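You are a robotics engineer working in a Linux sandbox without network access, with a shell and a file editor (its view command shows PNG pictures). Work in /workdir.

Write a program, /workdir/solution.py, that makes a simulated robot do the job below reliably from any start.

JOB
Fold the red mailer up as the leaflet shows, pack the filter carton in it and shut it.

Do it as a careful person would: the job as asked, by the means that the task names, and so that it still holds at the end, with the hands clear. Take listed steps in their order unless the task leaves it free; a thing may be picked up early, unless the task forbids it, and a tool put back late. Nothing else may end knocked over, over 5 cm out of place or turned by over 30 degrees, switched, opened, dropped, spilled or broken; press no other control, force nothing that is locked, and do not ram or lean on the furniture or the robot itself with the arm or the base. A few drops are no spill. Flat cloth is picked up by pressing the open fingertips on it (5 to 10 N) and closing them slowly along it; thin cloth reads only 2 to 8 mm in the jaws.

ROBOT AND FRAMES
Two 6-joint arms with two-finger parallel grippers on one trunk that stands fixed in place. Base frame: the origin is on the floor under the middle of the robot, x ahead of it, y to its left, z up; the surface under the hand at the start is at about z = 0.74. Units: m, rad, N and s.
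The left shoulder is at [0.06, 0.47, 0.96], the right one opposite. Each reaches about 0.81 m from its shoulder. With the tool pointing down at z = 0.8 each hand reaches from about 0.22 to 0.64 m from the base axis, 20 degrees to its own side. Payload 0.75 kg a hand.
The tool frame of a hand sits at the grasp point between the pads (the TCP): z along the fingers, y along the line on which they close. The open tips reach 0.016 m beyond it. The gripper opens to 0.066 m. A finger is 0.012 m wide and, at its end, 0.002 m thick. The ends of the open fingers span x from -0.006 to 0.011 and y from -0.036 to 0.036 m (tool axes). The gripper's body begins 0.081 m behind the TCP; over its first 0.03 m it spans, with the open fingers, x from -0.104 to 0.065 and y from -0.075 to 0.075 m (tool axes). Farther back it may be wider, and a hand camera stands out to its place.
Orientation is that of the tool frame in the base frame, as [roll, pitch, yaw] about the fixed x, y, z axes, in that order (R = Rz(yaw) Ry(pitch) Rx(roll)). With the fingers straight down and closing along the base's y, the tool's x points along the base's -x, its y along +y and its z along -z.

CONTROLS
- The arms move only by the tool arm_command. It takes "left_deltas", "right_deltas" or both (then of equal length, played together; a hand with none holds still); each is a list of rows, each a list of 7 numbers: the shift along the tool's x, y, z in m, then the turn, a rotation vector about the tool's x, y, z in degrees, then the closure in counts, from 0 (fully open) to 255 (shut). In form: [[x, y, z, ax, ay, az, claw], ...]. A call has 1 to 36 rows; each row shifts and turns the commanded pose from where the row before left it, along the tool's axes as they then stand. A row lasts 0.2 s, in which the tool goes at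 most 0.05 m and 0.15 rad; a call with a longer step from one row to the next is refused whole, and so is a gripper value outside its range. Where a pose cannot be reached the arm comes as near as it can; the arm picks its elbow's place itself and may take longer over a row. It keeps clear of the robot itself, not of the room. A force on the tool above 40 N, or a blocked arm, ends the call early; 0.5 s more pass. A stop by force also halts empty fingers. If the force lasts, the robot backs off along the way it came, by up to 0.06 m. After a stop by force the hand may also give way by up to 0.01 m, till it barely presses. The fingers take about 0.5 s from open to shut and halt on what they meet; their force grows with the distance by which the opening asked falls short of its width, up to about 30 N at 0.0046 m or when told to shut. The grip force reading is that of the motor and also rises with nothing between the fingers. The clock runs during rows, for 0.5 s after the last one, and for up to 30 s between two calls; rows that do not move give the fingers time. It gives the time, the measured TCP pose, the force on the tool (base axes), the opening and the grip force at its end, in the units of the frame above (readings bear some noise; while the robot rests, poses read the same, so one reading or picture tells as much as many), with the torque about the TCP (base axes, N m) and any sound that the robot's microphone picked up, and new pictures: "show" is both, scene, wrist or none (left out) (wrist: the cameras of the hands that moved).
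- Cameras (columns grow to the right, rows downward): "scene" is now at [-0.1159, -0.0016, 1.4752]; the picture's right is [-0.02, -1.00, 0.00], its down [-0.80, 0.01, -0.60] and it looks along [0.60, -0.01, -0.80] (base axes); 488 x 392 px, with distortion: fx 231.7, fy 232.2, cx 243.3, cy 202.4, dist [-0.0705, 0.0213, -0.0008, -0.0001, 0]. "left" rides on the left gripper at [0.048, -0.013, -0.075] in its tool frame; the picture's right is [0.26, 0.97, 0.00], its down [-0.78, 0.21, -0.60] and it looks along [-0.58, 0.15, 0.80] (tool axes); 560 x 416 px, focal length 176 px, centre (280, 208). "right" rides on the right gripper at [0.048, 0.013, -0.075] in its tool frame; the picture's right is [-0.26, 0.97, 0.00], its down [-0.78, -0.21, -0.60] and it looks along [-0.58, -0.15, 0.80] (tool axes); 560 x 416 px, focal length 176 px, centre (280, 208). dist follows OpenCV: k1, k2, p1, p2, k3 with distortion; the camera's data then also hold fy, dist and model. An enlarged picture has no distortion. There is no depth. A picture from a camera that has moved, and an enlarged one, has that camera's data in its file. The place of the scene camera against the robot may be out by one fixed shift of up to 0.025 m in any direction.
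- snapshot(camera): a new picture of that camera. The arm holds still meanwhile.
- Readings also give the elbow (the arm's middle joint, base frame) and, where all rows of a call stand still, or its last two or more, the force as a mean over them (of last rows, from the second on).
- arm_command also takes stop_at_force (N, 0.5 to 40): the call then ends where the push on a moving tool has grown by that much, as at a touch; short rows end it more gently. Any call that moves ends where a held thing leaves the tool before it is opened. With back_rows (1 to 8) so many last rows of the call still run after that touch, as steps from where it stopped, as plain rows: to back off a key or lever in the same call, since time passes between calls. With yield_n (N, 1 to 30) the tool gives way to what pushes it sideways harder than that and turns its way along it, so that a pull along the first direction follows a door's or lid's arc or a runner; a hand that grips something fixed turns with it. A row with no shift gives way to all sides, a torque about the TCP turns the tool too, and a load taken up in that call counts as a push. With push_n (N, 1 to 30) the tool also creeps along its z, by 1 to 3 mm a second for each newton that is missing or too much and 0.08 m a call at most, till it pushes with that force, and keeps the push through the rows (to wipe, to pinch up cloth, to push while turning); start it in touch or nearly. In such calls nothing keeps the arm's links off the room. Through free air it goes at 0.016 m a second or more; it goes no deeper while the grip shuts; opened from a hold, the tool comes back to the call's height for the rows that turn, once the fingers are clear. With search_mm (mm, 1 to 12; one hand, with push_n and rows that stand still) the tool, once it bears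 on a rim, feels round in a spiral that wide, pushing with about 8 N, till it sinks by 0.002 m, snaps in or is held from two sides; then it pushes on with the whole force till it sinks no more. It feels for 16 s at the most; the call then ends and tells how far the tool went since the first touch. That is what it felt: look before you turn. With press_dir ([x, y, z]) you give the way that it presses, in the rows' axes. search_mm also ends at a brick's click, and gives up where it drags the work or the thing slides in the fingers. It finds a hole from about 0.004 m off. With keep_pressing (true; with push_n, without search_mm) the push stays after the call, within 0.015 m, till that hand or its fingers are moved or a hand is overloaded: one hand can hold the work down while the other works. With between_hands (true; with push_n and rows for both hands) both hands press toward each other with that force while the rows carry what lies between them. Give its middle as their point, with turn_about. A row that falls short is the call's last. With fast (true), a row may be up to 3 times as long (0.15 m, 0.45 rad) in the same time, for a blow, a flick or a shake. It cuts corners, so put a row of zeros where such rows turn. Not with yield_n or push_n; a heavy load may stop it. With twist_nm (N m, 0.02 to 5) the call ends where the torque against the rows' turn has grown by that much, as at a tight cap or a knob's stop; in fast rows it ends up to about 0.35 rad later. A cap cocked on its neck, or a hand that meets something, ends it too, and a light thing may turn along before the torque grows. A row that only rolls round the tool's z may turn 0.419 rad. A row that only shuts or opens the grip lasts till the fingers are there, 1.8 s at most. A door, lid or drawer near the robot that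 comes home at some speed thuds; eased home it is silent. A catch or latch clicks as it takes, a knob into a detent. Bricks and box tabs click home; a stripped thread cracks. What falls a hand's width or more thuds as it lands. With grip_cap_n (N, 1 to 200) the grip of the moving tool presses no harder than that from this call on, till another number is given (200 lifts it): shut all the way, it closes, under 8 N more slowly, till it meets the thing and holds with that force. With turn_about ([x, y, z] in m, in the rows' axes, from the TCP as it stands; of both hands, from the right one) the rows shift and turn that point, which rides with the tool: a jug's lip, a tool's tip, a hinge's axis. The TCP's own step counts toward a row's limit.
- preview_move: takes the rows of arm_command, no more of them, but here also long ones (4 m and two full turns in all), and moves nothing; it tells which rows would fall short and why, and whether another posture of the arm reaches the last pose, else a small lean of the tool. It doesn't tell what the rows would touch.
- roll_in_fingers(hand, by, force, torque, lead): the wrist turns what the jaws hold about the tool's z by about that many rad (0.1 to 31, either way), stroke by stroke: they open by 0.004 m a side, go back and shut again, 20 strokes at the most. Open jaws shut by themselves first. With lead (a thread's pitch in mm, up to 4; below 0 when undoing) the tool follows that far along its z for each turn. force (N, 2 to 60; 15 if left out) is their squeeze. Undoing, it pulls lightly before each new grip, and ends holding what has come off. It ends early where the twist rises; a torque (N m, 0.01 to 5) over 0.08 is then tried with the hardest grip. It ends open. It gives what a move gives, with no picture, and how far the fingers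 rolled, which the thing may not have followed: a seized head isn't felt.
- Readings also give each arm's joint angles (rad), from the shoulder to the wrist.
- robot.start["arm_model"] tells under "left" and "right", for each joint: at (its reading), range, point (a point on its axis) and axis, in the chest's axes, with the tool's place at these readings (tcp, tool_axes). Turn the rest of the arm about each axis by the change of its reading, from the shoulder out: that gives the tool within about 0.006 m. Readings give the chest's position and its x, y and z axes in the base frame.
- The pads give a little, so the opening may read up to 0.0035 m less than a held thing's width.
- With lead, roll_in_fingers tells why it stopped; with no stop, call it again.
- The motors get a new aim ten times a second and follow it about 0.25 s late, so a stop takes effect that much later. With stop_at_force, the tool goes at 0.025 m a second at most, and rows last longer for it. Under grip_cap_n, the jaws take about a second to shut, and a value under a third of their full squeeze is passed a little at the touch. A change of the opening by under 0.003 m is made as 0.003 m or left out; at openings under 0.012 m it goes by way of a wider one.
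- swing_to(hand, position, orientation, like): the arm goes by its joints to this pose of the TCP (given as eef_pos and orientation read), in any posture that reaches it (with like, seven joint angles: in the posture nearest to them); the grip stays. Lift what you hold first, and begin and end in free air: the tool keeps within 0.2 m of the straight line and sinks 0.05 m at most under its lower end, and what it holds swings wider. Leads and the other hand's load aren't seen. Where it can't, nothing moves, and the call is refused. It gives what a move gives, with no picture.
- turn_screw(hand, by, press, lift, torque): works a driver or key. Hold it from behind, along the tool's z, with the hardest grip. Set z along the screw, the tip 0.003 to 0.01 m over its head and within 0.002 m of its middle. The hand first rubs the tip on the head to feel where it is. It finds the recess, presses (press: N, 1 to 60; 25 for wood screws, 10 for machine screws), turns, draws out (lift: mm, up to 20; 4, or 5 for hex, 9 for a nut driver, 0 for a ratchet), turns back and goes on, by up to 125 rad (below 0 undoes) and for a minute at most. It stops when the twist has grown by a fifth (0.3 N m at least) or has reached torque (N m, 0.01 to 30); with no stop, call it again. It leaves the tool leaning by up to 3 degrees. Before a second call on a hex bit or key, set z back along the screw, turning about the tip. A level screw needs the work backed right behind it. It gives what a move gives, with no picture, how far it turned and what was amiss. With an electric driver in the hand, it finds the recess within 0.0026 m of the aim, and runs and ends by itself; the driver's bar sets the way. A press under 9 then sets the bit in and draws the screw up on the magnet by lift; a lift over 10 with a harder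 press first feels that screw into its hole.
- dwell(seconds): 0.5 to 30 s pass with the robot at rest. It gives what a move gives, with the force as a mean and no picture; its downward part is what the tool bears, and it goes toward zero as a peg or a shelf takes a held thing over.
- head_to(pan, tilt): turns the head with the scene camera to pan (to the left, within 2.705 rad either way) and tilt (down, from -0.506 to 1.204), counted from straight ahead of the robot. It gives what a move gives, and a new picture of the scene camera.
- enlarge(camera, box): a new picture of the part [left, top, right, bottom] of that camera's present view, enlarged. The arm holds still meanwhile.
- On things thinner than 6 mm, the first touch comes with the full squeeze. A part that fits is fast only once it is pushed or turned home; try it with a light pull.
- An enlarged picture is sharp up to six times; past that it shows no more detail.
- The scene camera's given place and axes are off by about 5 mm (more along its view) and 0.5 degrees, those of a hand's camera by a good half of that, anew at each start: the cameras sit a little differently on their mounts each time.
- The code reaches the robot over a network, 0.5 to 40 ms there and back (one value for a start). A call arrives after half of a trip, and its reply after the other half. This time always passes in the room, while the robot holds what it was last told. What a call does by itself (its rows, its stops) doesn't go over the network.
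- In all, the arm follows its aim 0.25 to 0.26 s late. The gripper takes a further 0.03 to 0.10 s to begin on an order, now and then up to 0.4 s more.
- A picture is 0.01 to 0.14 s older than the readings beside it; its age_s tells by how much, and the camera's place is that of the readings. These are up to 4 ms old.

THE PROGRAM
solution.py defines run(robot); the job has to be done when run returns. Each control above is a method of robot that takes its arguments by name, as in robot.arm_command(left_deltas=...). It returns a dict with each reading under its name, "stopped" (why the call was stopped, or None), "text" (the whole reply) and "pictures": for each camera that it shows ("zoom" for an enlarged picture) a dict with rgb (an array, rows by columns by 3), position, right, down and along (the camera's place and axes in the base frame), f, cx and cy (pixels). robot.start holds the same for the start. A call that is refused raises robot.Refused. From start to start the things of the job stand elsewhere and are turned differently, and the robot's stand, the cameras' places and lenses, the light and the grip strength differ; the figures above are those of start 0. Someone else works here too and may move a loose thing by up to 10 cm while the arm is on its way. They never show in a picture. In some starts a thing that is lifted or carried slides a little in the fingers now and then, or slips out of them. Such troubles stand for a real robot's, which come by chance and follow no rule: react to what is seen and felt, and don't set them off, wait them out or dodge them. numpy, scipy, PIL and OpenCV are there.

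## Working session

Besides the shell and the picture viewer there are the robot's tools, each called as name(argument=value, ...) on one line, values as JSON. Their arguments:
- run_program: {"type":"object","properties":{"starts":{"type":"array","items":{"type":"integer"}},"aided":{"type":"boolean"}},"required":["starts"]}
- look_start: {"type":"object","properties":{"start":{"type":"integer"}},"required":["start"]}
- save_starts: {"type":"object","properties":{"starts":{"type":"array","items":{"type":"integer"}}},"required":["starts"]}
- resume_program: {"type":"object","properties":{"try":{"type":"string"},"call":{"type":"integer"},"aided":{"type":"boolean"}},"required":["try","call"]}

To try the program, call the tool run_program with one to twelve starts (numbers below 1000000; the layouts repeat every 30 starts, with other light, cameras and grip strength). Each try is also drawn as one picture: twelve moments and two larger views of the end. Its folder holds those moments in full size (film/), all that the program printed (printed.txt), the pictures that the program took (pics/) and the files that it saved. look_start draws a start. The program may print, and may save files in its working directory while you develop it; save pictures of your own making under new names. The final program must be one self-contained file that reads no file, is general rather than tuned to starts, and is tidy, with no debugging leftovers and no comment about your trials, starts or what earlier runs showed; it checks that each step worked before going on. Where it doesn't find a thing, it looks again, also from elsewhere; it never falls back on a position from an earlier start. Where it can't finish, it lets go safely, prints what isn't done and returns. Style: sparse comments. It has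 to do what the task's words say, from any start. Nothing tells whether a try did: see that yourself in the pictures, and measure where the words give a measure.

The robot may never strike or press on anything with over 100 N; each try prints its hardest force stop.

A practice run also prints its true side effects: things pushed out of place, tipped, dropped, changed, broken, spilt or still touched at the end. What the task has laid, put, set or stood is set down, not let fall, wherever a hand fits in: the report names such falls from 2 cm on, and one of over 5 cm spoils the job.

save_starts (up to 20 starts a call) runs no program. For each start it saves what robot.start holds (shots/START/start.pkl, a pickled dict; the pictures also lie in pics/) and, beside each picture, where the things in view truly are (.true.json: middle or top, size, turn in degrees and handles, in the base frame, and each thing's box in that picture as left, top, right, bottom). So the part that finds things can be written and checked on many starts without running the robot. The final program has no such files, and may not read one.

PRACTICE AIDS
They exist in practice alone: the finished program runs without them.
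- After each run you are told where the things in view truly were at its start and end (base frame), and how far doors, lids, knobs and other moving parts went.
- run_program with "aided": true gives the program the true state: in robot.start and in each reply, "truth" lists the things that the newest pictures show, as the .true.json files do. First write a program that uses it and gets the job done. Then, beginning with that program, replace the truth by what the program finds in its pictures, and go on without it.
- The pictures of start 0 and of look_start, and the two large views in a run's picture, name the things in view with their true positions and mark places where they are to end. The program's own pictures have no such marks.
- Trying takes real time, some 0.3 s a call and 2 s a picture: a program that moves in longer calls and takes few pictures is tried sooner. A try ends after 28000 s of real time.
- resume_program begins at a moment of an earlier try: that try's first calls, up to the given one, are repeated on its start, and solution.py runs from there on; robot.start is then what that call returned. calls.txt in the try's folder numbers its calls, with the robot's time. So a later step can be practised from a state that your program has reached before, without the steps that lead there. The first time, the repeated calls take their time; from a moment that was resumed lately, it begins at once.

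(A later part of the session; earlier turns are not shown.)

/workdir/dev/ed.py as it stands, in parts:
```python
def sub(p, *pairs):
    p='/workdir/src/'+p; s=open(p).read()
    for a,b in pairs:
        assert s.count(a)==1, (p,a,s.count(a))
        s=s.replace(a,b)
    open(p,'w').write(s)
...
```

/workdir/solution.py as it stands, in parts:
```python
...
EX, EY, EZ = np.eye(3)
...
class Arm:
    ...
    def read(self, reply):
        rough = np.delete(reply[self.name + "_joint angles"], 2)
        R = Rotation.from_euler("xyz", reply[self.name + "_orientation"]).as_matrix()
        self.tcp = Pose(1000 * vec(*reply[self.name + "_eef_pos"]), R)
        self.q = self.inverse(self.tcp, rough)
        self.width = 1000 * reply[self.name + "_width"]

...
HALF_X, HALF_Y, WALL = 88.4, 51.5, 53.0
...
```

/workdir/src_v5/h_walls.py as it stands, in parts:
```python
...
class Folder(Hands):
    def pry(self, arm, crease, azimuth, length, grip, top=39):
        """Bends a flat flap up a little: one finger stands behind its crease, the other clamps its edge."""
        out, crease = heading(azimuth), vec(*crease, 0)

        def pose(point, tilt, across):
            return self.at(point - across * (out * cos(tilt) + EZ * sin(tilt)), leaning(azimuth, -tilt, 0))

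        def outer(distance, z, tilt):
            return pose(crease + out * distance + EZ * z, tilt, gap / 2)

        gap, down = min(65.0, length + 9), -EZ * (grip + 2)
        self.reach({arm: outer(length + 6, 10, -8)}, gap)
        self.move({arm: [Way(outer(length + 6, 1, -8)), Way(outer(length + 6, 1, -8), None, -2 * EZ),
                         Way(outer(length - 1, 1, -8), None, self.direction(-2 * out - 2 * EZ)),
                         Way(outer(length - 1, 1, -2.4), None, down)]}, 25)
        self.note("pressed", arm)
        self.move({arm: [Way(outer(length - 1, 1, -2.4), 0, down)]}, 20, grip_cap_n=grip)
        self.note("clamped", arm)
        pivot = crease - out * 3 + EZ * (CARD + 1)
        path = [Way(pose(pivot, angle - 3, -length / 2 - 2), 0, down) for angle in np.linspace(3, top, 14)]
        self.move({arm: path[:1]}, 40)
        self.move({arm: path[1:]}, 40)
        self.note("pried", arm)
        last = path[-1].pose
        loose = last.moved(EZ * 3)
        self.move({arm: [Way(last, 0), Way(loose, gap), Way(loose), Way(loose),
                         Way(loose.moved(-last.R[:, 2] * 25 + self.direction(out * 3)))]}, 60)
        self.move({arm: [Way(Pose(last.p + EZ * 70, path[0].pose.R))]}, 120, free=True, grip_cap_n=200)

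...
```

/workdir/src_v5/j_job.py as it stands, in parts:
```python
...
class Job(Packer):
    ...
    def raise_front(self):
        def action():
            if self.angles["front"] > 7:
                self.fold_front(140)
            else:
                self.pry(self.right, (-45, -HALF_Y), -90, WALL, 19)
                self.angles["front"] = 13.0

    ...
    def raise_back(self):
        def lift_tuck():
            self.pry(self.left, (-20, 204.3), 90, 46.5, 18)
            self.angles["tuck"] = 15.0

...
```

run_program(starts=[63,74,19], aided=true)

```text
start 63: the program ran to its end; ended at 1183 s after 657 calls; force stops 3, the hardest at 40 N; side effects: none; picture: runs/069_start63/film.png
truly, at the start (base frame, m): red mailer middle [0.337, 0.02, 0.741], turned -112.0 degrees; filter carton middle [0.383, -0.232, 0.754], turned -70.0 degrees; red mailer inside top [0.341, 0.019, 0.743], turned -112.0 degrees; red mailer left outer wall middle [0.381, 0.127, 0.741], turned to -0.0 degrees (shut 90.0, open 0.0); red mailer front wall middle [0.265, 0.049, 0.741], turned to 0.0 degrees (shut 90.0, open 0.0); red mailer left front ear middle [0.307, 0.148, 0.741], turned to -0.0 degrees (shut 90.0, open 0.0); red mailer back wall middle [0.41, -0.009, 0.741], turned to -0.0 degrees (shut 90.0, open 0.0); red mailer left wall top middle [0.392, 0.154, 0.741], turned to -0.0 degrees (shut 90.0, open 0.0); red mailer left back ear middle [0.449, 0.091, 0.741], turned to 0.0 degrees (shut 90.0, open 0.0); red mailer left inner wall middle [0.403, 0.181, 0.741], turned to -0.0 degrees (shut 90.0, open 0.0); red mailer right outer wall middle [0.294, -0.086, 0.741], turned to -0.0 degrees (shut 90.0, open 0.0); red mailer right front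 ear middle [0.226, -0.051, 0.741], turned to -0.0 degrees (shut 90.0, open 0.0); red mailer lid middle [0.481, -0.038, 0.741], turned to -0.0 degrees (shut 90.0, open 0.0); red mailer left lid wing middle [0.517, 0.051, 0.741], turned to 0.0 degrees (shut 90.0, open 0.0); red mailer right back ear middle [0.368, -0.108, 0.741], turned to 0.0 degrees (shut 90.0, open 0.0); red mailer right wall top middle [0.283, -0.114, 0.741], turned to -0.0 degrees (shut 90.0, open 0.0)
truly, at the end (base frame, m): red mailer middle [0.363, -0.046, 0.742], turned 2.0 degrees; filter carton middle [0.513, -0.284, 0.754], turned 90.0 degrees; red mailer inside top [0.363, -0.042, 0.743], turned 2.0 degrees; red mailer tuck flap middle [0.356, 0.181, 0.742], turned to 0.3 degrees (shut 90.0, open 0.0); red mailer left front ear middle [0.258, -0.126, 0.745], turned to 0.4 degrees (shut 90.0, open 0.0); hair towel middle [0.376, 0.476, 0.763], its own corners [[0.356, 0.467, 0.745], [0.482, 0.379, 0.748], [0.467, 0.56, 0.745], [0.265, 0.612, 0.745]], 33% lying open; red mailer left lid wing middle [0.262, 0.106, 0.742], turned to 0.5 degrees (shut 90.0, open 0.0); red mailer front wall middle [0.365, -0.124, 0.745], turned to 8.5 degrees (shut 90.0, open 0.0); red mailer lid middle [0.358, 0.108, 0.742], turned to -0.1 degrees (shut 90.0, open 0.0); red mailer right lid wing middle [0.454, 0.112, 0.742], turned to 0.5 degrees (shut 90.0, open 0.0); red mailer right front ear middle [0.472, -0.119, 0.746], turned to 0.7 degrees (shut 90.0, open 0.0); red mailer left outer wall middle [0.248, -0.05, 0.742], turned to 0.8 degrees (shut 90.0, open 0.0); red mailer left back ear middle [0.253, 0.027, 0.742], turned to 0.8 degrees (shut 90.0, open 0.0); red mailer left wall top middle [0.218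, -0.051, 0.742], turned to -0.2 degrees (shut 90.0, open 0.0); red mailer back wall middle [0.36, 0.032, 0.742], turned to 0.1 degrees (shut 90.0, open 0.0); red mailer left inner wall middle [0.189, -0.052, 0.743], turned to -0.3 degrees (shut 90.0, open 0.0)
truly, parts that move: red mailer left outer wall turns from 90 (shut) to 0 (open) degrees: -0 at the start, -0 to 1.1 on the way, 0.8 at the end; red mailer front wall turns from 90 (shut) to 0 (open) degrees: 0 at the start, 0 to 25.9 on the way, 8.5 at the end; red mailer left front ear turns from 90 (shut) to 0 (open) degrees: -0 at the start, -0 to 1.4 on the way, 0.4 at the end; red mailer back wall turns from 90 (shut) to 0 (open) degrees: -0 at the start, -1.1 to 0.2 on the way, 0.1 at the end; red mailer left wall top turns from 90 (shut) to 0 (open) degrees: -0 at the start, -0.2 to -0 on the way, -0.2 at the end; red mailer left back ear turns from 90 (shut) to 0 (open) degrees: 0 at the start, 0 to 1 on the way, 0.8 at the end; red mailer left inner wall turns from 90 (shut) to 0 (open) degrees: -0 at the start, -0.3 to -0 on the way, -0.3 at the end; red mailer right outer wall turns from 90 (shut) to 0 (open) degrees: -0 at the start, -0 to 0.7 on the way, 0.5 at the end
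stages done; robot s 99.4

start 74: the program ran to its end; ended at 1339 s after 745 calls; force stops 0; side effects: none; picture: runs/069_start74/film.png
truly, at the start (base frame, m): red mailer middle [0.335, -0.039, 0.741], turned -98.0 degrees; filter carton middle [0.474, -0.262, 0.754], turned 90.0 degrees; red mailer inside top [0.339, -0.04, 0.743], turned -98.0 degrees; red mailer right inner wall middle [0.311, -0.211, 0.741], turned to -0.0 degrees (shut 90.0, open 0.0); red mailer right wall top middle [0.315, -0.182, 0.741], turned to -0.0 degrees (shut 90.0, open 0.0); red mailer right back ear middle [0.396, -0.156, 0.741], turned to 0.0 degrees (shut 90.0, open 0.0); red mailer right outer wall middle [0.319, -0.153, 0.741], turned to -0.0 degrees (shut 90.0, open 0.0); red mailer right lid wing middle [0.475, -0.156, 0.741], turned to 0.0 degrees (shut 90.0, open 0.0); red mailer right front ear middle [0.244, -0.134, 0.741], turned to -0.0 degrees (shut 90.0, open 0.0); red mailer front wall middle [0.258, -0.028, 0.741], turned to 0.0 degrees (shut 90.0, open 0.0); red mailer left front ear middle [0.275, 0.078, 0.741], turned to -0.0 degrees (shut 90.0, open 0.0); red mailer left outer wall middle [0.352, 0.075, 0.741], turned to -0.0 degrees (shut 90.0, open 0.0); red mailer back wall middle [0.413, -0.05, 0.741], turned to -0.0 degrees (shut 90.0, open 0.0); red mailer left wall top middle [0.356, 0.104, 0.741], turned to -0.0 degrees (shut 90.0, open 0.0); red mailer lid middle [0.488, -0.061, 0.741], turned to -0.0 degrees (shut 90.0, open 0.0); red mailer left inner wall middle [0.36, 0.133, 0.741], turned to -0.0 degrees (shut 90.0, open 0.0)
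truly, at the end (base frame, m): red mailer middle [0.38, -0.044, 0.742], turned 0.0 degrees; filter carton middle [0.53, -0.284, 0.754], turned 91.0 degrees; red mailer inside top [0.38, -0.04, 0.743], turned 0.0 degrees; red mailer tuck flap middle [0.381, 0.183, 0.742], turned to 0.3 degrees (shut 90.0, open 0.0); hair towel middle [0.376, 0.476, 0.763], its own corners [[0.356, 0.467, 0.745], [0.482, 0.379, 0.748], [0.467, 0.56, 0.745], [0.265, 0.612, 0.745]], 33% lying open; red mailer left lid wing middle [0.285, 0.112, 0.742], turned to 0.6 degrees (shut 90.0, open 0.0); red mailer left front ear middle [0.272, -0.12, 0.746], turned to 0.2 degrees (shut 90.0, open 0.0); red mailer front wall middle [0.379, -0.122, 0.746], turned to 10.0 degrees (shut 90.0, open 0.0); red mailer lid middle [0.381, 0.11, 0.742], turned to -0.1 degrees (shut 90.0, open 0.0); red mailer right front ear middle [0.486, -0.121, 0.746], turned to 0.4 degrees (shut 90.0, open 0.0); red mailer right lid wing middle [0.477, 0.11, 0.742], turned to 0.5 degrees (shut 90.0, open 0.0); red mailer left back ear middle [0.273, 0.033, 0.742], turned to 0.9 degrees (shut 90.0, open 0.0); red mailer left outer wall middle [0.265, -0.043, 0.742], turned to 0.8 degrees (shut 90.0, open 0.0); red mailer back wall middle [0.38, 0.034, 0.742], turned to 0.1 degrees (shut 90.0, open 0.0); red mailer left wall top middle [0.235, -0.043, 0.742], turned to -0.1 degrees (shut 90.0, open 0.0); red mailer left inner wall middle [0.206, -0.043, 0.743], turned to -0.3 degrees (shut 90.0, open 0.0)
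truly, parts that move: red mailer right inner wall turns from 90 (shut) to 0 (open) degrees: -0 at the start, -0.2 to -0 on the way, -0.2 at the end; red mailer right wall top turns from 90 (shut) to 0 (open) degrees: -0 at the start, -0.1 to -0 on the way, -0.1 at the end; red mailer right back ear turns from 90 (shut) to 0 (open) degrees: 0 at the start, 0 to 0.8 on the way, 0.7 at the end; red mailer right outer wall turns from 90 (shut) to 0 (open) degrees: -0 at the start, -0 to 0.8 on the way, 0.4 at the end; red mailer right lid wing turns from 90 (shut) to 0 (open) degrees: 0 at the start, 0 to 0.6 on the way, 0.5 at the end; red mailer right front ear turns from 90 (shut) to 0 (open) degrees: -0 at the start, -0 to 1 on the way, 0.4 at the end; red mailer front wall turns from 90 (shut) to 0 (open) degrees: 0 at the start, 0 to 26.5 on the way, 10 at the end; red mailer left front ear turns from 90 (shut) to 0 (open) degrees: -0 at the start, -0 to 1.2 on the way, 0.2 at the end
stages done; robot s 100.0

start 19: the program ran to its end; ended at 1263 s after 700 calls; force stops 1, the hardest at 40 N; side effects: none; picture: runs/069_start19/film.png
truly, at the start (base frame, m): red mailer middle [0.371, -0.014, 0.741], turned -3.0 degrees; filter carton middle [0.377, -0.326, 0.754], turned 134.0 degrees; red mailer inside top [0.372, -0.01, 0.743], turned -3.0 degrees; red mailer back wall middle [0.375, 0.065, 0.741], turned to -0.0 degrees (shut 90.0, open 0.0); red mailer lid middle [0.379, 0.141, 0.741], turned to -0.0 degrees (shut 90.0, open 0.0); red mailer left back ear middle [0.268, 0.068, 0.741], turned to 0.0 degrees (shut 90.0, open 0.0); red mailer left lid wing middle [0.283, 0.146, 0.741], turned to 0.0 degrees (shut 90.0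, open 0.0); red mailer left outer wall middle [0.257, -0.008, 0.741], turned to -0.0 degrees (shut 90.0, open 0.0); red mailer right back ear middle [0.482, 0.058, 0.741], turned to 0.0 degrees (shut 90.0, open 0.0); red mailer right lid wing middle [0.475, 0.137, 0.741], turned to 0.0 degrees (shut 90.0, open 0.0); red mailer tuck flap middle [0.383, 0.213, 0.741], turned to -0.0 degrees (shut 90.0, open 0.0); red mailer left wall top middle [0.227, -0.006, 0.741], turned to -0.0 degrees (shut 90.0, open 0.0); red mailer right outer wall middle [0.486, -0.019, 0.741], turned to -0.0 degrees (shut 90.0, open 0.0); red mailer front wall middle [0.368, -0.091, 0.741], turned to 0.0 degrees (shut 90.0, open 0.0); red mailer left inner wall middle [0.198, -0.005, 0.741], turned to -0.0 degrees (shut 90.0, open 0.0); red mailer left front ear middle [0.26, -0.085, 0.741], turned to -0.0 degrees (shut 90.0, open 0.0)
truly, at the end (base frame, m): red mailer middle [0.371, -0.03, 0.742], turned -1.0 degrees; filter carton middle [0.519, -0.265, 0.754], turned -90.0 degrees; red mailer inside top [0.371, -0.026, 0.743], turned -1.0 degrees; hair towel middle [0.376, 0.426, 0.763], its own corners [[0.356, 0.417, 0.745], [0.482, 0.329, 0.748], [0.467, 0.51, 0.745], [0.265, 0.562, 0.745]], 33% lying open; red mailer tuck flap middle [0.376, 0.197, 0.742], turned to 0.3 degrees (shut 90.0, open 0.0); red mailer left lid wing middle [0.278, 0.127, 0.742], turned to 0.6 degrees (shut 90.0, open 0.0); red mailer left front ear middle [0.262, -0.104, 0.747], turned to 0.0 degrees (shut 90.0, open 0.0); red mailer front wall middle [0.369, -0.107, 0.747], turned to 11.3 degrees (shut 90.0, open 0.0); red mailer lid middle [0.374, 0.124, 0.742], turned to 0.0 degrees (shut 90.0, open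 0.0); red mailer right front ear middle [0.476, -0.109, 0.747], turned to 0.2 degrees (shut 90.0, open 0.0); red mailer right lid wing middle [0.47, 0.123, 0.742], turned to 0.6 degrees (shut 90.0, open 0.0); red mailer left back ear middle [0.265, 0.049, 0.742], turned to 0.6 degrees (shut 90.0, open 0.0); red mailer left outer wall middle [0.256, -0.027, 0.742], turned to 0.9 degrees (shut 90.0, open 0.0); red mailer back wall middle [0.373, 0.048, 0.742], turned to 0.2 degrees (shut 90.0, open 0.0); red mailer left wall top middle [0.226, -0.027, 0.742], turned to -0.1 degrees (shut 90.0, open 0.0); red mailer left inner wall middle [0.197, -0.026, 0.743], turned to -0.3 degrees (shut 90.0, open 0.0)
truly, parts that move: red mailer back wall turns from 90 (shut) to 0 (open) degrees: -0 at the start, -0.3 to 0.2 on the way, 0.2 at the end; red mailer lid turns from 90 (shut) to 0 (open) degrees: -0 at the start, -0.3 to 0.4 on the way, 0 at the end; red mailer left back ear turns from 90 (shut) to 0 (open) degrees: 0 at the start, 0 to 0.8 on the way, 0.6 at the end; red mailer left lid wing turns from 90 (shut) to 0 (open) degrees: 0 at the start, 0 to 0.8 on the way, 0.6 at the end; red mailer left outer wall turns from 90 (shut) to 0 (open) degrees: -0 at the start, -0 to 1 on the way, 0.9 at the end; red mailer right back ear turns from 90 (shut) to 0 (open) degrees: 0 at the start, 0 to 0.7 on the way, 0.6 at the end; red mailer right lid wing turns from 90 (shut) to 0 (open) degrees: 0 at the start, 0 to 0.6 on the way, 0.6 at the end; red mailer tuck flap turns from 90 (shut) to 0 (open) degrees: -0 at the start, -0 to 0.3 on the way, 0.3 at the end
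stages done; robot s 99.9
```

```bash
cd /workdir && for s in 63 74 19; do echo "--- $s: $(grep '^RES' runs/069_start$s/log.txt | awk '{printf "%s:%s(%s) ",$2,$3,$4}')"; done; cat runs/069_start*/log.txt | grep '^RES' | awk '{print $2,$3}' | sort | uniq -c; grep -E "light|clamped|first|pried|RES" runs/069_start63/log.txt | cut -c1-170 | head -36
```

```text
--- 63: E:slip(21.6) F:slip(0.0) G:ok(50.6) H:ok(50.9) E:slip(0.0) F:slip(35.5) G:ok(53.5) H:ok(50.6) E:slip(0.2) F:slip(0.0) G:ok(50.4) H:ok(50.4) E:slip(0.0) F:slip(0.0) G:ok(50.6) H:ok(50.2) E:stop(stopped) F:slip(0.0) G:ok(50.2) H:stop(stopped) E:stop(stopped) F:slip(0.0) G:ok(49.9) H:ok(50.6) E:slip(39.8) F:slip(39.8) G:ok(50.6) H:ok(50.6) E:slip(39.2) F:ok(41.6) G:ok(50.4) H:ok(49.9) 
--- 74: E:slip(5.6) F:slip(0.0) G:ok(50.4) H:ok(50.4) E:slip(0.0) F:slip(0.0) G:ok(50.4) H:ok(48.4) E:ok(45.2) F:slip(40.0) G:ok(50.4) H:ok(50.2) E:ok(42.8) F:slip(39.2) G:ok(50.2) H:ok(50.2) E:ok(40.6) F:ok(40.8) G:ok(50.0) H:ok(50.4) E:ok(42.0) F:ok(40.2) G:ok(50.2) H:ok(50.4) E:ok(41.6) F:slip(40.0) G:ok(50.0) H:ok(50.4) E:ok(43.0) F:slip(39.6) G:ok(50.2) H:ok(50.2) 
--- 19: E:slip(2.5) F:slip(12.9) G:ok(51.0) H:ok(50.4) E:slip(25.5) F:ok(40.9) G:ok(50.7) H:ok(50.4) E:slip(38.9) F:stop(stopped) G:ok(50.7) H:ok(50.4) E:ok(43.1) F:ok(43.1) G:ok(50.4) H:ok(50.4) E:ok(42.6) F:slip(39.8) G:ok(51.5) H:ok(50.4) E:ok(42.3) F:ok(43.7) G:ok(50.4) H:ok(50.4) E:ok(40.9) F:ok(42.3) G:ok(50.7) H:ok(50.4) E:ok(42.8) F:ok(42.0) G:ok(50.1) H:ok(50.1) 
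     11 E ok
     11 E slip
      2 E stop
      8 F ok
     15 F slip
      1 F stop
     24 G ok
     23 H ok
      1 H stop
[108] clamped r [-46.1 -79.8   3.1] err[-0.5 -2.8  0.7] rot[-0.2  0.2 -0.1] F[0.1 0.4 9.1] w39.1 | d[1.  4.9] -1 z2 t0 
[109] first r [-45.7 -80.    3.8] err[-0.1 -3.6  0.1] rot[-0.2  0.1 -0.2] F[-3.7 -7.7 20.3] w37.8 | d[1.  4.9] -1 z2 t0 
[110] pried r [-47.3 -76.6   6.8] err[-1.7 -1.  -3.8] rot[ 0.3  0.4 -0.6] F[-0.8 -1.4 12.5] w21.6 | d[0.1 0.9] -1 z2 t0 
RES E slip 21.6 0.0 from 0.5
[118] light r [-40.  -78.7   2.6] err[ 0.5 -1.1  0.1] rot[ 0.1  0.  -0.2] F[1.4 3.6 3.3] w48.8 | d[1.3 0.7] -0 z2 t0 
[119] clamped r [-39.5 -82.7   3.1] err[ 1.  -5.1  0.7] rot[-0.  -0.  -0.5] F[-0.1 -2.3 13.4] w33.5 | d[1.1 4.7] -1 z2 t0 
[120] first r [-38.9 -82.8   3.6] err[ 1.6 -5.8 -0.2] rot[-0.3  0.1 -0.3] F[ -5.  -12.   21.2] w26.6 | d[1.9 7.7] -1 z2 t0 
[121] pried r [-41.8 -76.3   3.9] err[-1.3 -0.1 -6.8] rot[ 0.6  0.2 -0.8] F[ 1.1 -1.1 10.6] w0.0 | d[ 0.3 -0.4] -1 z2 t0 
RES F slip 0.0 0.0 from 0.1
[139] clamped r [-36.2 -75.8   2.5] err[ 2.2 -2.7  0.7] rot[-0.1 -0.  -0.3] F[-1.  -6.8 17.2] w58.1 | d[ 0.5 -0. ] -0 z1 t0 
[140] first r [-36.5 -76.2   3.3] err[1.8 1.4 0.1] rot[ 0.8 -0.4 -0.3] F[ 1.9 -2.  13.6] w56.0 | d[ 0.5 -0. ] -0 z1 t0 front=2
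[141] pried r [-36.7 -76.8   9.4] err[ 1.7 -0.1 -0.5] rot[ 1.1 -0.  -0.8] F[ 0.2 -4.2 15.5] w50.6 | d[0.5 1. ] -0 z1 t0 front=14
RES G ok 50.6 14.3 from 0.1
[149] clamped r [-50.5 -77.2   2.5] err[ 1.7 -2.5  0.8] rot[-0.  -0.1 -0.5] F[-1.2 -6.8 21.8] w54.5 | d[-0.1 -0. ] 0 z2 t0 front=0
[150] first r [-50.4 -77.8   3.3] err[ 1.8 -0.9  0. ] rot[ 0.4 -0.4 -0.5] F[-1.9 -6.2 18.7] w51.8 | d[-0.  1.] 0 z2 t0 front=2
[151] pried r [-50.6 -77.1   9.3] err[ 1.7 -1.  -0.7] rot[ 0.9  0.3 -0.5] F[-0.3 -8.5 20.1] w50.9 | d[-0.  1.] 0 z1 t0 front=15
RES H ok 50.9 15.3 from 0.4
[167] clamped r [-50.7 -81.    3.1] err[ 1.  -3.8  1.1] rot[ 0.1  0.1 -0.3] F[2.  0.4 8.2] w34.9 | d[0.5 4.8] -0 z2 t0 front=2 Rbear=1
[168] first r [-50.6 -82.    3.8] err[ 1.1 -5.4  0.5] rot[-0.4  0.2 -0.1] F[ -4.8 -11.   20.4] w28.1 | d[0.6 6.8] -1 z2 t0 front=0
[169] pried r [-53.4 -75.9   3.9] err[-1.7 -0.1 -6.3] rot[ 0.7  0.5 -0.6] F[ 0.6 -0.4  8.6] w0.0 | d[-1.6 -1.2] -1 z2 t0 
RES E slip 0.0 0.2 from 0.5
[177] light r [-40.3 -78.6   2.3] err[ 0.2 -0.7  0.3] rot[ 0.4 -0.2 -0. ] F[1.1 5.  3.8] w49.9 | d[0.5 0.4] -1 z2 t0 
[178] clamped r [-39.9 -81.2   2.9] err[ 0.6 -3.3  0.9] rot[ 0.3 -0.2 -0.2] F[-0.2 -0.8 11.9] w36.2 | d[0.5 4.4] -1 z2 t0 
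[179] first r [-39.7 -81.3   3.6] err[ 0.7 -4.   0.2] rot[-0.1  0.1 -0.2] F[ -4.9 -10.5  22.7] w35.5 | d[0.5 4.4] -1 z2 t0 
[180] pried r [-39.6 -79.9  11.5] err[ 0.8 -3.4  1.3] rot[ 0.5  0.5 -0.4] F[ -3.  -11.2  23.3] w35.5 | d[0.5 4.4] -1 z1 t0 front=13
RES F slip 35.5 13.2 from 0.2
[196] clamped r [-52.2 -74.4   2.6] err[ 1.2 -2.1  0.8] rot[-0.3 -0.1 -0.4] F[-2.8 -7.9 19.9] w58.7 | d[0.3 0.8] 0 z1 t0 
[197] first r [-52.4 -75.1   3.5] err[0.9 1.8 0.3] rot[ 0.4 -0.1 -0.4] F[-0.5 -2.7 14.5] w56.0 | d[0.3 0.8] 0 z1 t0 front=3
[198] pried r [-52.3 -74.4   9.9] err[ 1.   1.7 -0.1] rot[ 0.8  0.3 -0.4] F[-3.1 -6.  17.5] w53.5 | d[0.3 1.8] 0 z1 t0 front=16
RES G ok 53.5 16.5 from 0.2
[206] clamped r [-47.1 -78.    2.5] err[ 1.  -3.   0.3] rot[-0.2  0.2 -0.5] F[-1.9 -5.7 22.3] w50.9 | d[0.3 0.2] -0 z2 t0 front=1
[207] first r [-47.3 -77.9   3.1] err[ 0.7 -0.7 -0.6] rot[ 0.2 -0.  -0.5] F[-1.4 -4.7 17.6] w50.9 | d[0.3 0.2] -0 z2 t0 front=3
[208] pried r [-47.3 -77.1   9.4] err[ 0.8 -0.7 -1.1] rot[ 0.9  0.1 -0.5] F[-0.4 -7.5 19.1] w50.6 | d[0.3 0.2] -0 z1 t0 front=16
RES H ok 50.6 16.5 from 1.2
[216] clamped r [-43.5 -80.8   3.8] err[ 0.2 -2.6  1.2] rot[ 0.1 -0.1 -0.2] F[ 1.1  1.2 10.8] w37.6 | d[1.2 4.4] -1 z2 t0 front=4
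[217] first r [-43.3 -80.7   4.9] err[ 0.4 -3.1  1. ] rot[ 0.  -0.  -0.3] F[-4.2 -8.9 20.5] w37.4 | d[1.2 4.4] -1 z2 t0 
```

```bash
cd /workdir && python3 - <<'E'
exec(open('dev/ed.py').read())
sub('h_walls.py',("-EZ * (grip + 2)","-EZ * (grip + 3)"))
sub('j_job.py',("-90, WALL, 19)","-90, WALL, 14)"),("90, 46.5, 18)","90, 46.5, 15)"))
E
python3 build.py && cp solution.py clean_v6.py && rm -rf src_v6 && cp -r src src_v6 && wc solution.py && python3 - <<'E'
import ast,re
s=open('/workdir/solution.py').read(); t=ast.parse(s)
names=[n.name for n in ast.walk(t) if isinstance(n,(ast.FunctionDef,ast.ClassDef))]
names+=[x.id for n in t.body if isinstance(n,ast.Assign) for tg in n.targets for x in ast.walk(tg) if isinstance(x,ast.Name)]
print([n for n in set(names) if len(re.findall(r'\b'+n+r'\b',s))<2])
for f in ast.walk(t):
    if isinstance(f,ast.FunctionDef):
        st={n.id for n in ast.walk(f) if isinstance(n,ast.Name) and isinstance(n.ctx,ast.Store)}|{a.arg for a in f.args.args}
        ld={n.id for n in ast.walk(f) if isinstance(n,ast.Name) and isinstance(n.ctx,ast.Load)}
        u=st-ld-{'_','self'}
        if u: print(f.name,u)
print(max(map(len,s.splitlines())), sum(len(l)>120 for l in s.splitlines()))
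E
```

```text
 1700  9999 81450 solution.py
['__call__', 'run', '__matmul__']
126 8
```

run_program(starts=[107,108,109,110,111,112,113,114,115,116,117,118])

```text
start 107: the program ran to its end; ended at 966 s after 396 calls; force stops 0; side effects: none; picture: runs/070_start107/film.png
truly, at the start (base frame, m): red mailer middle [0.332, -0.039, 0.741], turned -86.0 degrees; filter carton middle [0.471, -0.243, 0.754], turned 105.0 degrees; red mailer inside top [0.336, -0.039, 0.743], turned -86.0 degrees; red mailer left front ear middle [0.249, 0.063, 0.741], turned to -0.0 degrees (shut 90.0, open 0.0); red mailer left outer wall middle [0.325, 0.076, 0.741], turned to -0.0 degrees (shut 90.0, open 0.0); red mailer front wall middle [0.254, -0.044, 0.741], turned to 0.0 degrees (shut 90.0, open 0.0); red mailer left wall top middle [0.323, 0.105, 0.741], turned to -0.0 degrees (shut 90.0, open 0.0); red mailer left inner wall middle [0.321, 0.134, 0.741], turned to -0.0 degrees (shut 90.0, open 0.0); red mailer right inner wall middle [0.343, -0.213, 0.741], turned to -0.0 degrees (shut 90.0, open 0.0); red mailer left back ear middle [0.402, 0.073, 0.741], turned to 0.0 degrees (shut 90.0, open 0.0); red mailer right wall top middle [0.341, -0.184, 0.741], turned to -0.0 degrees (shut 90.0, open 0.0); red mailer back wall middle [0.41, -0.034, 0.741], turned to -0.0 degrees (shut 90.0, open 0.0); red mailer right outer wall middle [0.339, -0.154, 0.741], turned to -0.0 degrees (shut 90.0, open 0.0); red mailer right back ear middle [0.415, -0.141, 0.741], turned to 0.0 degrees (shut 90.0, open 0.0); red mailer right front ear middle [0.262, -0.151, 0.741], turned to -0.0 degrees (shut 90.0, open 0.0); red mailer right lid wing middle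 [0.493, -0.125, 0.741], turned to 0.0 degrees (shut 90.0, open 0.0)
truly, at the end (base frame, m): red mailer middle [0.391, 0.001, 0.741], turned -90.0 degrees; filter carton middle [0.399, 0.004, 0.757], turned -180.0 degrees; red mailer inside top [0.395, 0.001, 0.743], turned -90.0 degrees; red mailer left wall top middle [0.392, 0.087, 0.795], turned to 84.0 degrees (shut 90.0, open 0.0); red mailer left front ear middle [0.362, 0.087, 0.767], turned to 89.4 degrees (shut 90.0, open 0.0); red mailer left outer wall middle [0.392, 0.09, 0.768], turned to 89.5 degrees (shut 90.0, open 0.0); red mailer right wall top middle [0.391, -0.084, 0.795], turned to 83.7 degrees (shut 90.0, open 0.0); red mailer left inner wall middle [0.392, 0.083, 0.77], turned to 95.2 degrees (shut 90.0, open 0.0); red mailer left lid wing middle [0.392, 0.079, 0.773], turned to 88.8 degrees (shut 90.0, open 0.0); red mailer right front ear middle [0.362, -0.084, 0.767], turned to 89.4 degrees (shut 90.0, open 0.0); red mailer left back ear middle [0.42, 0.086, 0.766], turned to 89.4 degrees (shut 90.0, open 0.0); red mailer right outer wall middle [0.391, -0.087, 0.768], turned to 89.5 degrees (shut 90.0, open 0.0); red mailer right inner wall middle [0.391, -0.08, 0.77], turned to 95.5 degrees (shut 90.0, open 0.0); red mailer right lid wing middle [0.392, -0.076, 0.773], turned to 90.1 degrees (shut 90.0, open 0.0); hair towel middle [0.376, 0.526, 0.763], its own corners [[0.356, 0.517, 0.745], [0.482, 0.429, 0.748], [0.467, 0.61, 0.745], [0.265, 0.662, 0.745]], 33% lying open; red mailer right back ear middle [0.42, -0.084, 0.766], turned to 89.4 degrees (shut 90.0, open 0.0)
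truly, parts that move: red mailer left front ear turns from 90 (shut) to 0 (open) degrees: -0 at the start, -13.2 to 146.1 on the way, 89.4 at the end; red mailer left outer wall turns from 90 (shut) to 0 (open) degrees: -0 at the start, -0 to 90.4 on the way, 89.5 at the end; red mailer front wall turns from 90 (shut) to 0 (open) degrees: 0 at the start, 0 to 141 on the way, 89.2 at the end; red mailer left wall top turns from 90 (shut) to 0 (open) degrees: -0 at the start, -0 to 92.7 on the way, 84 at the end; red mailer left inner wall turns from 90 (shut) to 0 (open) degrees: -0 at the start, -0 to 108 on the way, 95.2 at the end; red mailer right inner wall turns from 90 (shut) to 0 (open) degrees: -0 at the start, -0 to 103 on the way, 95.5 at the end; red mailer left back ear turns from 90 (shut) to 0 (open) degrees: 0 at the start, -14.1 to 145.2 on the way, 89.4 at the end; red mailer right wall top turns from 90 (shut) to 0 (open) degrees: -0 at the start, -0 to 98.3 on the way, 83.7 at the end
The mailer is folded, packed and shut.

start 108: the program ran to its end; ended at 955 s after 379 calls; force stops 0; side effects: none; picture: runs/070_start108/film.png
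truly, at the start (base frame, m): red mailer middle [0.42, -0.112, 0.741], turned -16.0 degrees; filter carton middle [0.345, -0.287, 0.754], turned 39.0 degrees; red mailer inside top [0.421, -0.108, 0.743], turned -16.0 degrees; red mailer left back ear middle [0.338, -0.009, 0.741], turned to 0.0 degrees (shut 90.0, open 0.0); red mailer left lid wing middle [0.37, 0.064, 0.741], turned to 0.0 degrees (shut 90.0, open 0.0); red mailer back wall middle [0.441, -0.037, 0.741], turned to -0.0 degrees (shut 90.0, open 0.0); red mailer left outer wall middle [0.309, -0.08, 0.741], turned to -0.0 degrees (shut 90.0, open 0.0); red mailer left wall top middle [0.281, -0.072, 0.741], turned to -0.0 degrees (shut 90.0, open 0.0); red mailer lid middle [0.463, 0.037, 0.741], turned to -0.0 degrees (shut 90.0, open 0.0); red mailer left inner wall middle [0.253, -0.064, 0.741], turned to -0.0 degrees (shut 90.0, open 0.0); red mailer left front ear middle [0.295, -0.156, 0.741], turned to -0.0 degrees (shut 90.0, open 0.0); red mailer tuck flap middle [0.483, 0.106, 0.741], turned to -0.0 degrees (shut 90.0, open 0.0); red mailer front wall middle [0.398, -0.187, 0.741], turned to 0.0 degrees (shut 90.0, open 0.0); red mailer right back ear middle [0.544, -0.068, 0.741], turned to 0.0 degrees (shut 90.0, open 0.0); red mailer right lid wing middle [0.555, 0.011, 0.741], turned to 0.0 degrees (shut 90.0, open 0.0); red mailer right outer wall middle [0.53, -0.144, 0.741], turned to -0.0 degrees (shut 90.0, open 0.0)
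truly, at the end (base frame, m): red mailer middle [0.403, 0.006, 0.741], turned -90.0 degrees; filter carton middle [0.411, 0.008, 0.757], turned 0.0 degrees; red mailer inside top [0.407, 0.006, 0.743], turned -90.0 degrees; hair towel middle [0.426, 0.426, 0.763], its own corners [[0.406, 0.417, 0.745], [0.532, 0.329, 0.748], [0.517, 0.51, 0.745], [0.315, 0.562, 0.745]], 33% lying open; red mailer left wall top middle [0.403, 0.091, 0.795], turned to 82.9 degrees (shut 90.0, open 0.0); red mailer right wall top middle [0.403, -0.079, 0.795], turned to 82.3 degrees (shut 90.0, open 0.0); red mailer left front ear middle [0.373, 0.091, 0.767], turned to 89.4 degrees (shut 90.0, open 0.0); red mailer left outer wall middle [0.403, 0.094, 0.768], turned to 89.5 degrees (shut 90.0, open 0.0); red mailer right front ear middle [0.374, -0.08, 0.767], turned to 89.4 degrees (shut 90.0, open 0.0); red mailer left inner wall middle [0.403, 0.087, 0.77], turned to 96.3 degrees (shut 90.0, open 0.0); red mailer left lid wing middle [0.403, 0.083, 0.773], turned to 89.1 degrees (shut 90.0, open 0.0); red mailer right outer wall middle [0.403, -0.083, 0.768], turned to 89.5 degrees (shut 90.0, open 0.0); red mailer right inner wall middle [0.403, -0.076, 0.77], turned to 96.9 degrees (shut 90.0, open 0.0); red mailer right lid wing middle [0.404, -0.072, 0.773], turned to 88.9 degrees (shut 90.0, open 0.0); red mailer left back ear middle [0.431, 0.091, 0.766], turned to 89.4 degrees (shut 90.0, open 0.0); red mailer right back ear middle [0.432, -0.079, 0.766], turned to 89.4 degrees (shut 90.0, open 0.0)
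truly, parts that move: red mailer left back ear turns from 90 (shut) to 0 (open) degrees: 0 at the start, -10 to 147.4 on the way, 89.4 at the end; red mailer left lid wing turns from 90 (shut) to 0 (open) degrees: 0 at the start, 0 to 149.5 on the way, 89.1 at the end; red mailer back wall turns from 90 (shut) to 0 (open) degrees: -0 at the start, -0.1 to 141 on the way, 91.2 at the end; red mailer left outer wall turns from 90 (shut) to 0 (open) degrees: -0 at the start, -0 to 90.4 on the way, 89.5 at the end; red mailer left wall top turns from 90 (shut) to 0 (open) degrees: -0 at the start, -0 to 88.3 on the way, 82.9 at the end; red mailer lid turns from 90 (shut) to 0 (open) degrees: -0 at the start, -5 to 91.5 on the way, 91.5 at the end; red mailer left inner wall turns from 90 (shut) to 0 (open) degrees: -0 at the start, -0 to 108.6 on the way, 96.3 at the end; red mailer left front ear turns from 90 (shut) to 0 (open) degrees: -0 at the start, -13.5 to 142.5 on the way, 89.4 at the end
The mailer is folded, packed and shut.

start 109: the program ran to its end; ended at 991 s after 392 calls; force stops 1, the hardest at 40 N; side effects: none; picture: runs/070_start109/film.png
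truly, at the start (base frame, m): red mailer middle [0.371, -0.013, 0.741], turned -3.0 degrees; filter carton middle [0.378, -0.326, 0.754], turned 134.0 degrees; red mailer inside top [0.372, -0.009, 0.743], turned -3.0 degrees; red mailer back wall middle [0.375, 0.065, 0.741], turned to -0.0 degrees (shut 90.0, open 0.0); red mailer front wall middle [0.368, -0.091, 0.741], turned to 0.0 degrees (shut 90.0, open 0.0); red mailer left back ear middle [0.268, 0.069, 0.741], turned to 0.0 degrees (shut 90.0, open 0.0); red mailer left outer wall middle [0.257, -0.008, 0.741], turned to -0.0 degrees (shut 90.0, open 0.0); red mailer lid middle [0.379, 0.141, 0.741], turned to -0.0 degrees (shut 90.0, open 0.0); red mailer right front ear middle [0.475, -0.095, 0.741], turned to -0.0 degrees (shut 90.0, open 0.0); red mailer right back ear middle [0.482, 0.058, 0.741], turned to 0.0 degrees (shut 90.0, open 0.0); red mailer left wall top middle [0.227, -0.006, 0.741], turned to -0.0 degrees (shut 90.0, open 0.0); red mailer left lid wing middle [0.283, 0.146, 0.741], turned to 0.0 degrees (shut 90.0, open 0.0); red mailer left front ear middle [0.261, -0.085, 0.741], turned to -0.0 degrees (shut 90.0, open 0.0); red mailer right outer wall middle [0.486, -0.019, 0.741], turned to -0.0 degrees (shut 90.0, open 0.0); red mailer right lid wing middle [0.475, 0.137, 0.741], turned to 0.0 degrees (shut 90.0, open 0.0); red mailer left inner wall middle [0.198, -0.005, 0.741], turned to -0.0 degrees (shut 90.0, open 0.0)
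truly, at the end (base frame, m): red mailer middle [0.361, 0.016, 0.741], turned -91.0 degrees; filter carton middle [0.369, 0.018, 0.757], turned 180.0 degrees; red mailer inside top [0.365, 0.016, 0.743], turned -91.0 degrees; hair towel middle [0.376, 0.426, 0.763], its own corners [[0.356, 0.417, 0.745], [0.482, 0.329, 0.748], [0.467, 0.51, 0.745], [0.265, 0.562, 0.745]], 33% lying open; red mailer left wall top middle [0.362, 0.101, 0.795], turned to 82.7 degrees (shut 90.0, open 0.0); red mailer left front ear middle [0.332, 0.102, 0.767], turned to 89.4 degrees (shut 90.0, open 0.0); red mailer right wall top middle [0.359, -0.069, 0.795], turned to 81.9 degrees (shut 90.0, open 0.0); red mailer left outer wall middle [0.362, 0.105, 0.768], turned to 89.5 degrees (shut 90.0, open 0.0); red mailer left inner wall middle [0.362, 0.097, 0.77], turned to 96.4 degrees (shut 90.0, open 0.0); red mailer left lid wing middle [0.363, 0.093, 0.773], turned to 89.9 degrees (shut 90.0, open 0.0); red mailer right front ear middle [0.33, -0.069, 0.767], turned to 89.4 degrees (shut 90.0, open 0.0); red mailer right outer wall middle [0.359, -0.072, 0.768], turned to 89.5 degrees (shut 90.0, open 0.0); red mailer right inner wall middle [0.359, -0.065, 0.77], turned to 97.2 degrees (shut 90.0, open 0.0); red mailer right lid wing middle [0.36, -0.061, 0.773], turned to 88.8 degrees (shut 90.0, open 0.0); red mailer right back ear middle [0.388, -0.069, 0.766], turned to 89.4 degrees (shut 90.0, open 0.0); red mailer lid middle [0.361, 0.016, 0.792], turned to 91.5 degrees (shut 90.0, open 0.0)
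truly, parts that move: red mailer back wall turns from 90 (shut) to 0 (open) degrees: -0 at the start, -0 to 143.3 on the way, 91.2 at the end; red mailer front wall turns from 90 (shut) to 0 (open) degrees: 0 at the start, 0 to 141.4 on the way, 89.3 at the end; red mailer left back ear turns from 90 (shut) to 0 (open) degrees: 0 at the start, -14.9 to 144.2 on the way, 89.4 at the end; red mailer left outer wall turns from 90 (shut) to 0 (open) degrees: -0 at the start, -0.1 to 90.4 on the way, 89.5 at the end; red mailer lid turns from 90 (shut) to 0 (open) degrees: -0 at the start, -5 to 91.5 on the way, 91.5 at the end; red mailer right front ear turns from 90 (shut) to 0 (open) degrees: -0 at the start, -14 to 141.9 on the way, 89.4 at the end; red mailer right back ear turns from 90 (shut) to 0 (open) degrees: 0 at the start, -14.9 to 141.9 on the way, 89.4 at the end; red mailer left wall top turns from 90 (shut) to 0 (open) degrees: -0 at the start, -0 to 87 on the way, 82.7 at the end
Broke off trying to fold the front wall up: stopped in row 2 (right hand): the force on the tool passed its limit at 40 N (the readings are from after the stop); the commanded pose is now the measured one
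The mailer is folded, packed and shut.

start 110: the program ran to its end; ended at 948 s after 386 calls; force stops 0; side effects: none; picture: runs/070_start110/film.png
truly, at the start (base frame, m): red mailer middle [0.345, 0.039, 0.741], turned -62.0 degrees; filter carton middle [0.337, -0.258, 0.754], turned 122.0 degrees; red mailer inside top [0.348, 0.041, 0.743], turned -62.0 degrees; red mailer back wall middle [0.414, 0.076, 0.741], turned to -0.0 degrees (shut 90.0, open 0.0); red mailer left outer wall middle [0.292, 0.141, 0.741], turned to -0.0 degrees (shut 90.0, open 0.0); red mailer left back ear middle [0.363, 0.17, 0.741], turned to 0.0 degrees (shut 90.0, open 0.0); red mailer front wall middle [0.276, 0.003, 0.741], turned to 0.0 degrees (shut 90.0, open 0.0); red mailer left wall top middle [0.278, 0.168, 0.741], turned to -0.0 degrees (shut 90.0, open 0.0); red mailer left front ear middle [0.227, 0.099, 0.741], turned to -0.0 degrees (shut 90.0, open 0.0); red mailer lid middle [0.482, 0.111, 0.741], turned to -0.0 degrees (shut 90.0, open 0.0); red mailer left inner wall middle [0.264, 0.193, 0.741], turned to -0.0 degrees (shut 90.0, open 0.0); red mailer right outer wall middle [0.398, -0.063, 0.741], turned to -0.0 degrees (shut 90.0, open 0.0); red mailer right back ear middle [0.463, -0.02, 0.741], turned to 0.0 degrees (shut 90.0, open 0.0); red mailer left lid wing middle [0.438, 0.196, 0.741], turned to 0.0 degrees (shut 90.0, open 0.0); red mailer right front ear middle [0.327, -0.091, 0.741], turned to -0.0 degrees (shut 90.0, open 0.0); red mailer right wall top middle [0.412, -0.089, 0.741], turned to -0.0 degrees (shut 90.0, open 0.0)
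truly, at the end (base frame, m): red mailer middle [0.401, 0.007, 0.741], turned -89.0 degrees; filter carton middle [0.406, 0.01, 0.757], turned 180.0 degrees; red mailer inside top [0.405, 0.007, 0.743], turned -89.0 degrees; red mailer left wall top middle [0.4, 0.092, 0.795], turned to 83.2 degrees (shut 90.0, open 0.0); red mailer left front ear middle [0.37, 0.092, 0.767], turned to 89.4 degrees (shut 90.0, open 0.0); red mailer right wall top middle [0.402, -0.078, 0.795], turned to 82.5 degrees (shut 90.0, open 0.0); red mailer left outer wall middle [0.4, 0.095, 0.768], turned to 89.5 degrees (shut 90.0, open 0.0); red mailer left inner wall middle [0.4, 0.088, 0.77], turned to 96.0 degrees (shut 90.0, open 0.0); red mailer left lid wing middle [0.4, 0.084, 0.773], turned to 88.8 degrees (shut 90.0, open 0.0); red mailer right front ear middle [0.372, -0.079, 0.767], turned to 89.4 degrees (shut 90.0, open 0.0); red mailer right outer wall middle [0.402, -0.082, 0.768], turned to 89.5 degrees (shut 90.0, open 0.0); red mailer left back ear middle [0.428, 0.092, 0.766], turned to 89.4 degrees (shut 90.0, open 0.0); hair towel middle [0.376, 0.526, 0.763], its own corners [[0.356, 0.517, 0.745], [0.482, 0.429, 0.748], [0.467, 0.61, 0.745], [0.265, 0.662, 0.745]], 33% lying open; red mailer right inner wall middle [0.402, -0.075, 0.77], turned to 96.7 degrees (shut 90.0, open 0.0); red mailer right lid wing middle [0.402, -0.07, 0.773], turned to 89.2 degrees (shut 90.0, open 0.0); red mailer right back ear middle [0.431, -0.078, 0.766], turned to 89.4 degrees (shut 90.0, open 0.0)
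truly, parts that move: red mailer back wall turns from 90 (shut) to 0 (open) degrees: -0 at the start, -0.1 to 143.1 on the way, 91.3 at the end; red mailer left outer wall turns from 90 (shut) to 0 (open) degrees: -0 at the start, -0 to 90.1 on the way, 89.5 at the end; red mailer left back ear turns from 90 (shut) to 0 (open) degrees: 0 at the start, -14.5 to 145.8 on the way, 89.4 at the end; red mailer front wall turns from 90 (shut) to 0 (open) degrees: 0 at the start, 0 to 141.8 on the way, 89.2 at the end; red mailer left wall top turns from 90 (shut) to 0 (open) degrees: -0 at the start, -0.1 to 93.3 on the way, 83.2 at the end; red mailer left front ear turns from 90 (shut) to 0 (open) degrees: -0 at the start, -14.8 to 143.7 on the way, 89.4 at the end; red mailer lid turns from 90 (shut) to 0 (open) degrees: -0 at the start, -5.2 to 91.4 on the way, 91.4 at the end; red mailer left inner wall turns from 90 (shut) to 0 (open) degrees: -0 at the start, -0 to 103.6 on the way, 96 at the end
The mailer is folded, packed and shut.

start 111: the program ran to its end; ended at 918 s after 358 calls; force stops 0; side effects: none; picture: runs/070_start111/film.png
truly, at the start (base frame, m): red mailer middle [0.325, -0.069, 0.741], turned -21.0 degrees; filter carton middle [0.437, -0.262, 0.754], turned 25.0 degrees; red mailer inside top [0.326, -0.065, 0.743], turned -21.0 degrees; red mailer left back ear middle [0.252, 0.041, 0.741], turned to 0.0 degrees (shut 90.0, open 0.0); red mailer back wall middle [0.352, 0.004, 0.741], turned to -0.0 degrees (shut 90.0, open 0.0); red mailer left outer wall middle [0.217, -0.028, 0.741], turned to -0.0 degrees (shut 90.0, open 0.0); red mailer left wall top middle [0.189, -0.017, 0.741], turned to -0.0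 degrees (shut 90.0, open 0.0); red mailer left lid wing middle [0.29, 0.11, 0.741], turned to 0.0 degrees (shut 90.0, open 0.0); red mailer lid middle [0.38, 0.076, 0.741], turned to -0.0 degrees (shut 90.0, open 0.0); red mailer left inner wall middle [0.162, -0.007, 0.741], turned to -0.0 degrees (shut 90.0, open 0.0); red mailer left front ear middle [0.197, -0.102, 0.741], turned to -0.0 degrees (shut 90.0, open 0.0); red mailer front wall middle [0.297, -0.142, 0.741], turned to 0.0 degrees (shut 90.0, open 0.0); red mailer right back ear middle [0.452, -0.035, 0.741], turned to 0.0 degrees (shut 90.0, open 0.0); red mailer right outer wall middle [0.432, -0.11, 0.741], turned to -0.0 degrees (shut 90.0, open 0.0); red mailer right lid wing middle [0.47, 0.042, 0.741], turned to 0.0 degrees (shut 90.0, open 0.0); red mailer tuck flap middle [0.405, 0.143, 0.741], turned to -0.0 degrees (shut 90.0, open 0.0)
truly, at the end (base frame, m): red mailer middle [0.383, 0.021, 0.741], turned -92.0 degrees; filter carton middle [0.392, 0.021, 0.757], turned -2.0 degrees; red mailer inside top [0.387, 0.021, 0.743], turned -92.0 degrees; red mailer left wall top middle [0.387, 0.106, 0.795], turned to 85.0 degrees (shut 90.0, open 0.0); red mailer left front ear middle [0.357, 0.107, 0.767], turned to 89.4 degrees (shut 90.0, open 0.0); red mailer right wall top middle [0.38, -0.064, 0.795], turned to 85.4 degrees (shut 90.0, open 0.0); red mailer left outer wall middle [0.387, 0.109, 0.768], turned to 89.5 degrees (shut 90.0, open 0.0); red mailer left inner wall middle [0.387, 0.102, 0.769], turned to 94.2 degrees (shut 90.0, open 0.0); red mailer left lid wing middle [0.387, 0.098, 0.773], turned to 89.1 degrees (shut 90.0, open 0.0); hair towel middle [0.376, 0.526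, 0.763], its own corners [[0.356, 0.517, 0.745], [0.482, 0.429, 0.748], [0.467, 0.61, 0.745], [0.265, 0.662, 0.745]], 33% lying open; red mailer right front ear middle [0.351, -0.063, 0.767], turned to 89.4 degrees (shut 90.0, open 0.0); red mailer right outer wall middle [0.38, -0.068, 0.768], turned to 89.5 degrees (shut 90.0, open 0.0); red mailer right inner wall middle [0.38, -0.06, 0.769], turned to 93.8 degrees (shut 90.0, open 0.0); red mailer right lid wing middle [0.381, -0.056, 0.773], turned to 90.2 degrees (shut 90.0, open 0.0); red mailer right back ear middle [0.409, -0.065, 0.766], turned to 89.4 degrees (shut 90.0, open 0.0); red mailer lid middle [0.384, 0.021, 0.792], turned to 91.5 degrees (shut 90.0, open 0.0)
truly, parts that move: red mailer left back ear turns from 90 (shut) to 0 (open) degrees: 0 at the start, -18.6 to 146.1 on the way, 89.4 at the end; red mailer back wall turns from 90 (shut) to 0 (open) degrees: -0 at the start, -0.1 to 144.5 on the way, 91.2 at the end; red mailer left outer wall turns from 90 (shut) to 0 (open) degrees: -0 at the start, -0 to 90 on the way, 89.5 at the end; red mailer left wall top turns from 90 (shut) to 0 (open) degrees: -0 at the start, -0 to 96.1 on the way, 85 at the end; red mailer left lid wing turns from 90 (shut) to 0 (open) degrees: 0 at the start, 0 to 149.7 on the way, 89.1 at the end; red mailer lid turns from 90 (shut) to 0 (open) degrees: -0 at the start, -5 to 91.5 on the way, 91.5 at the end; red mailer left inner wall turns from 90 (shut) to 0 (open) degrees: -0 at the start, -0 to 108.4 on the way, 94.2 at the end; red mailer left front ear turns from 90 (shut) to 0 (open) degrees: -0 at the start, -14.2 to 148.2 on the way, 89.4 at the end
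The mailer is folded, packed and shut.

start 112: the program ran to its end; ended at 1039 s after 433 calls; force stops 0; side effects: none; picture: runs/070_start112/film.png
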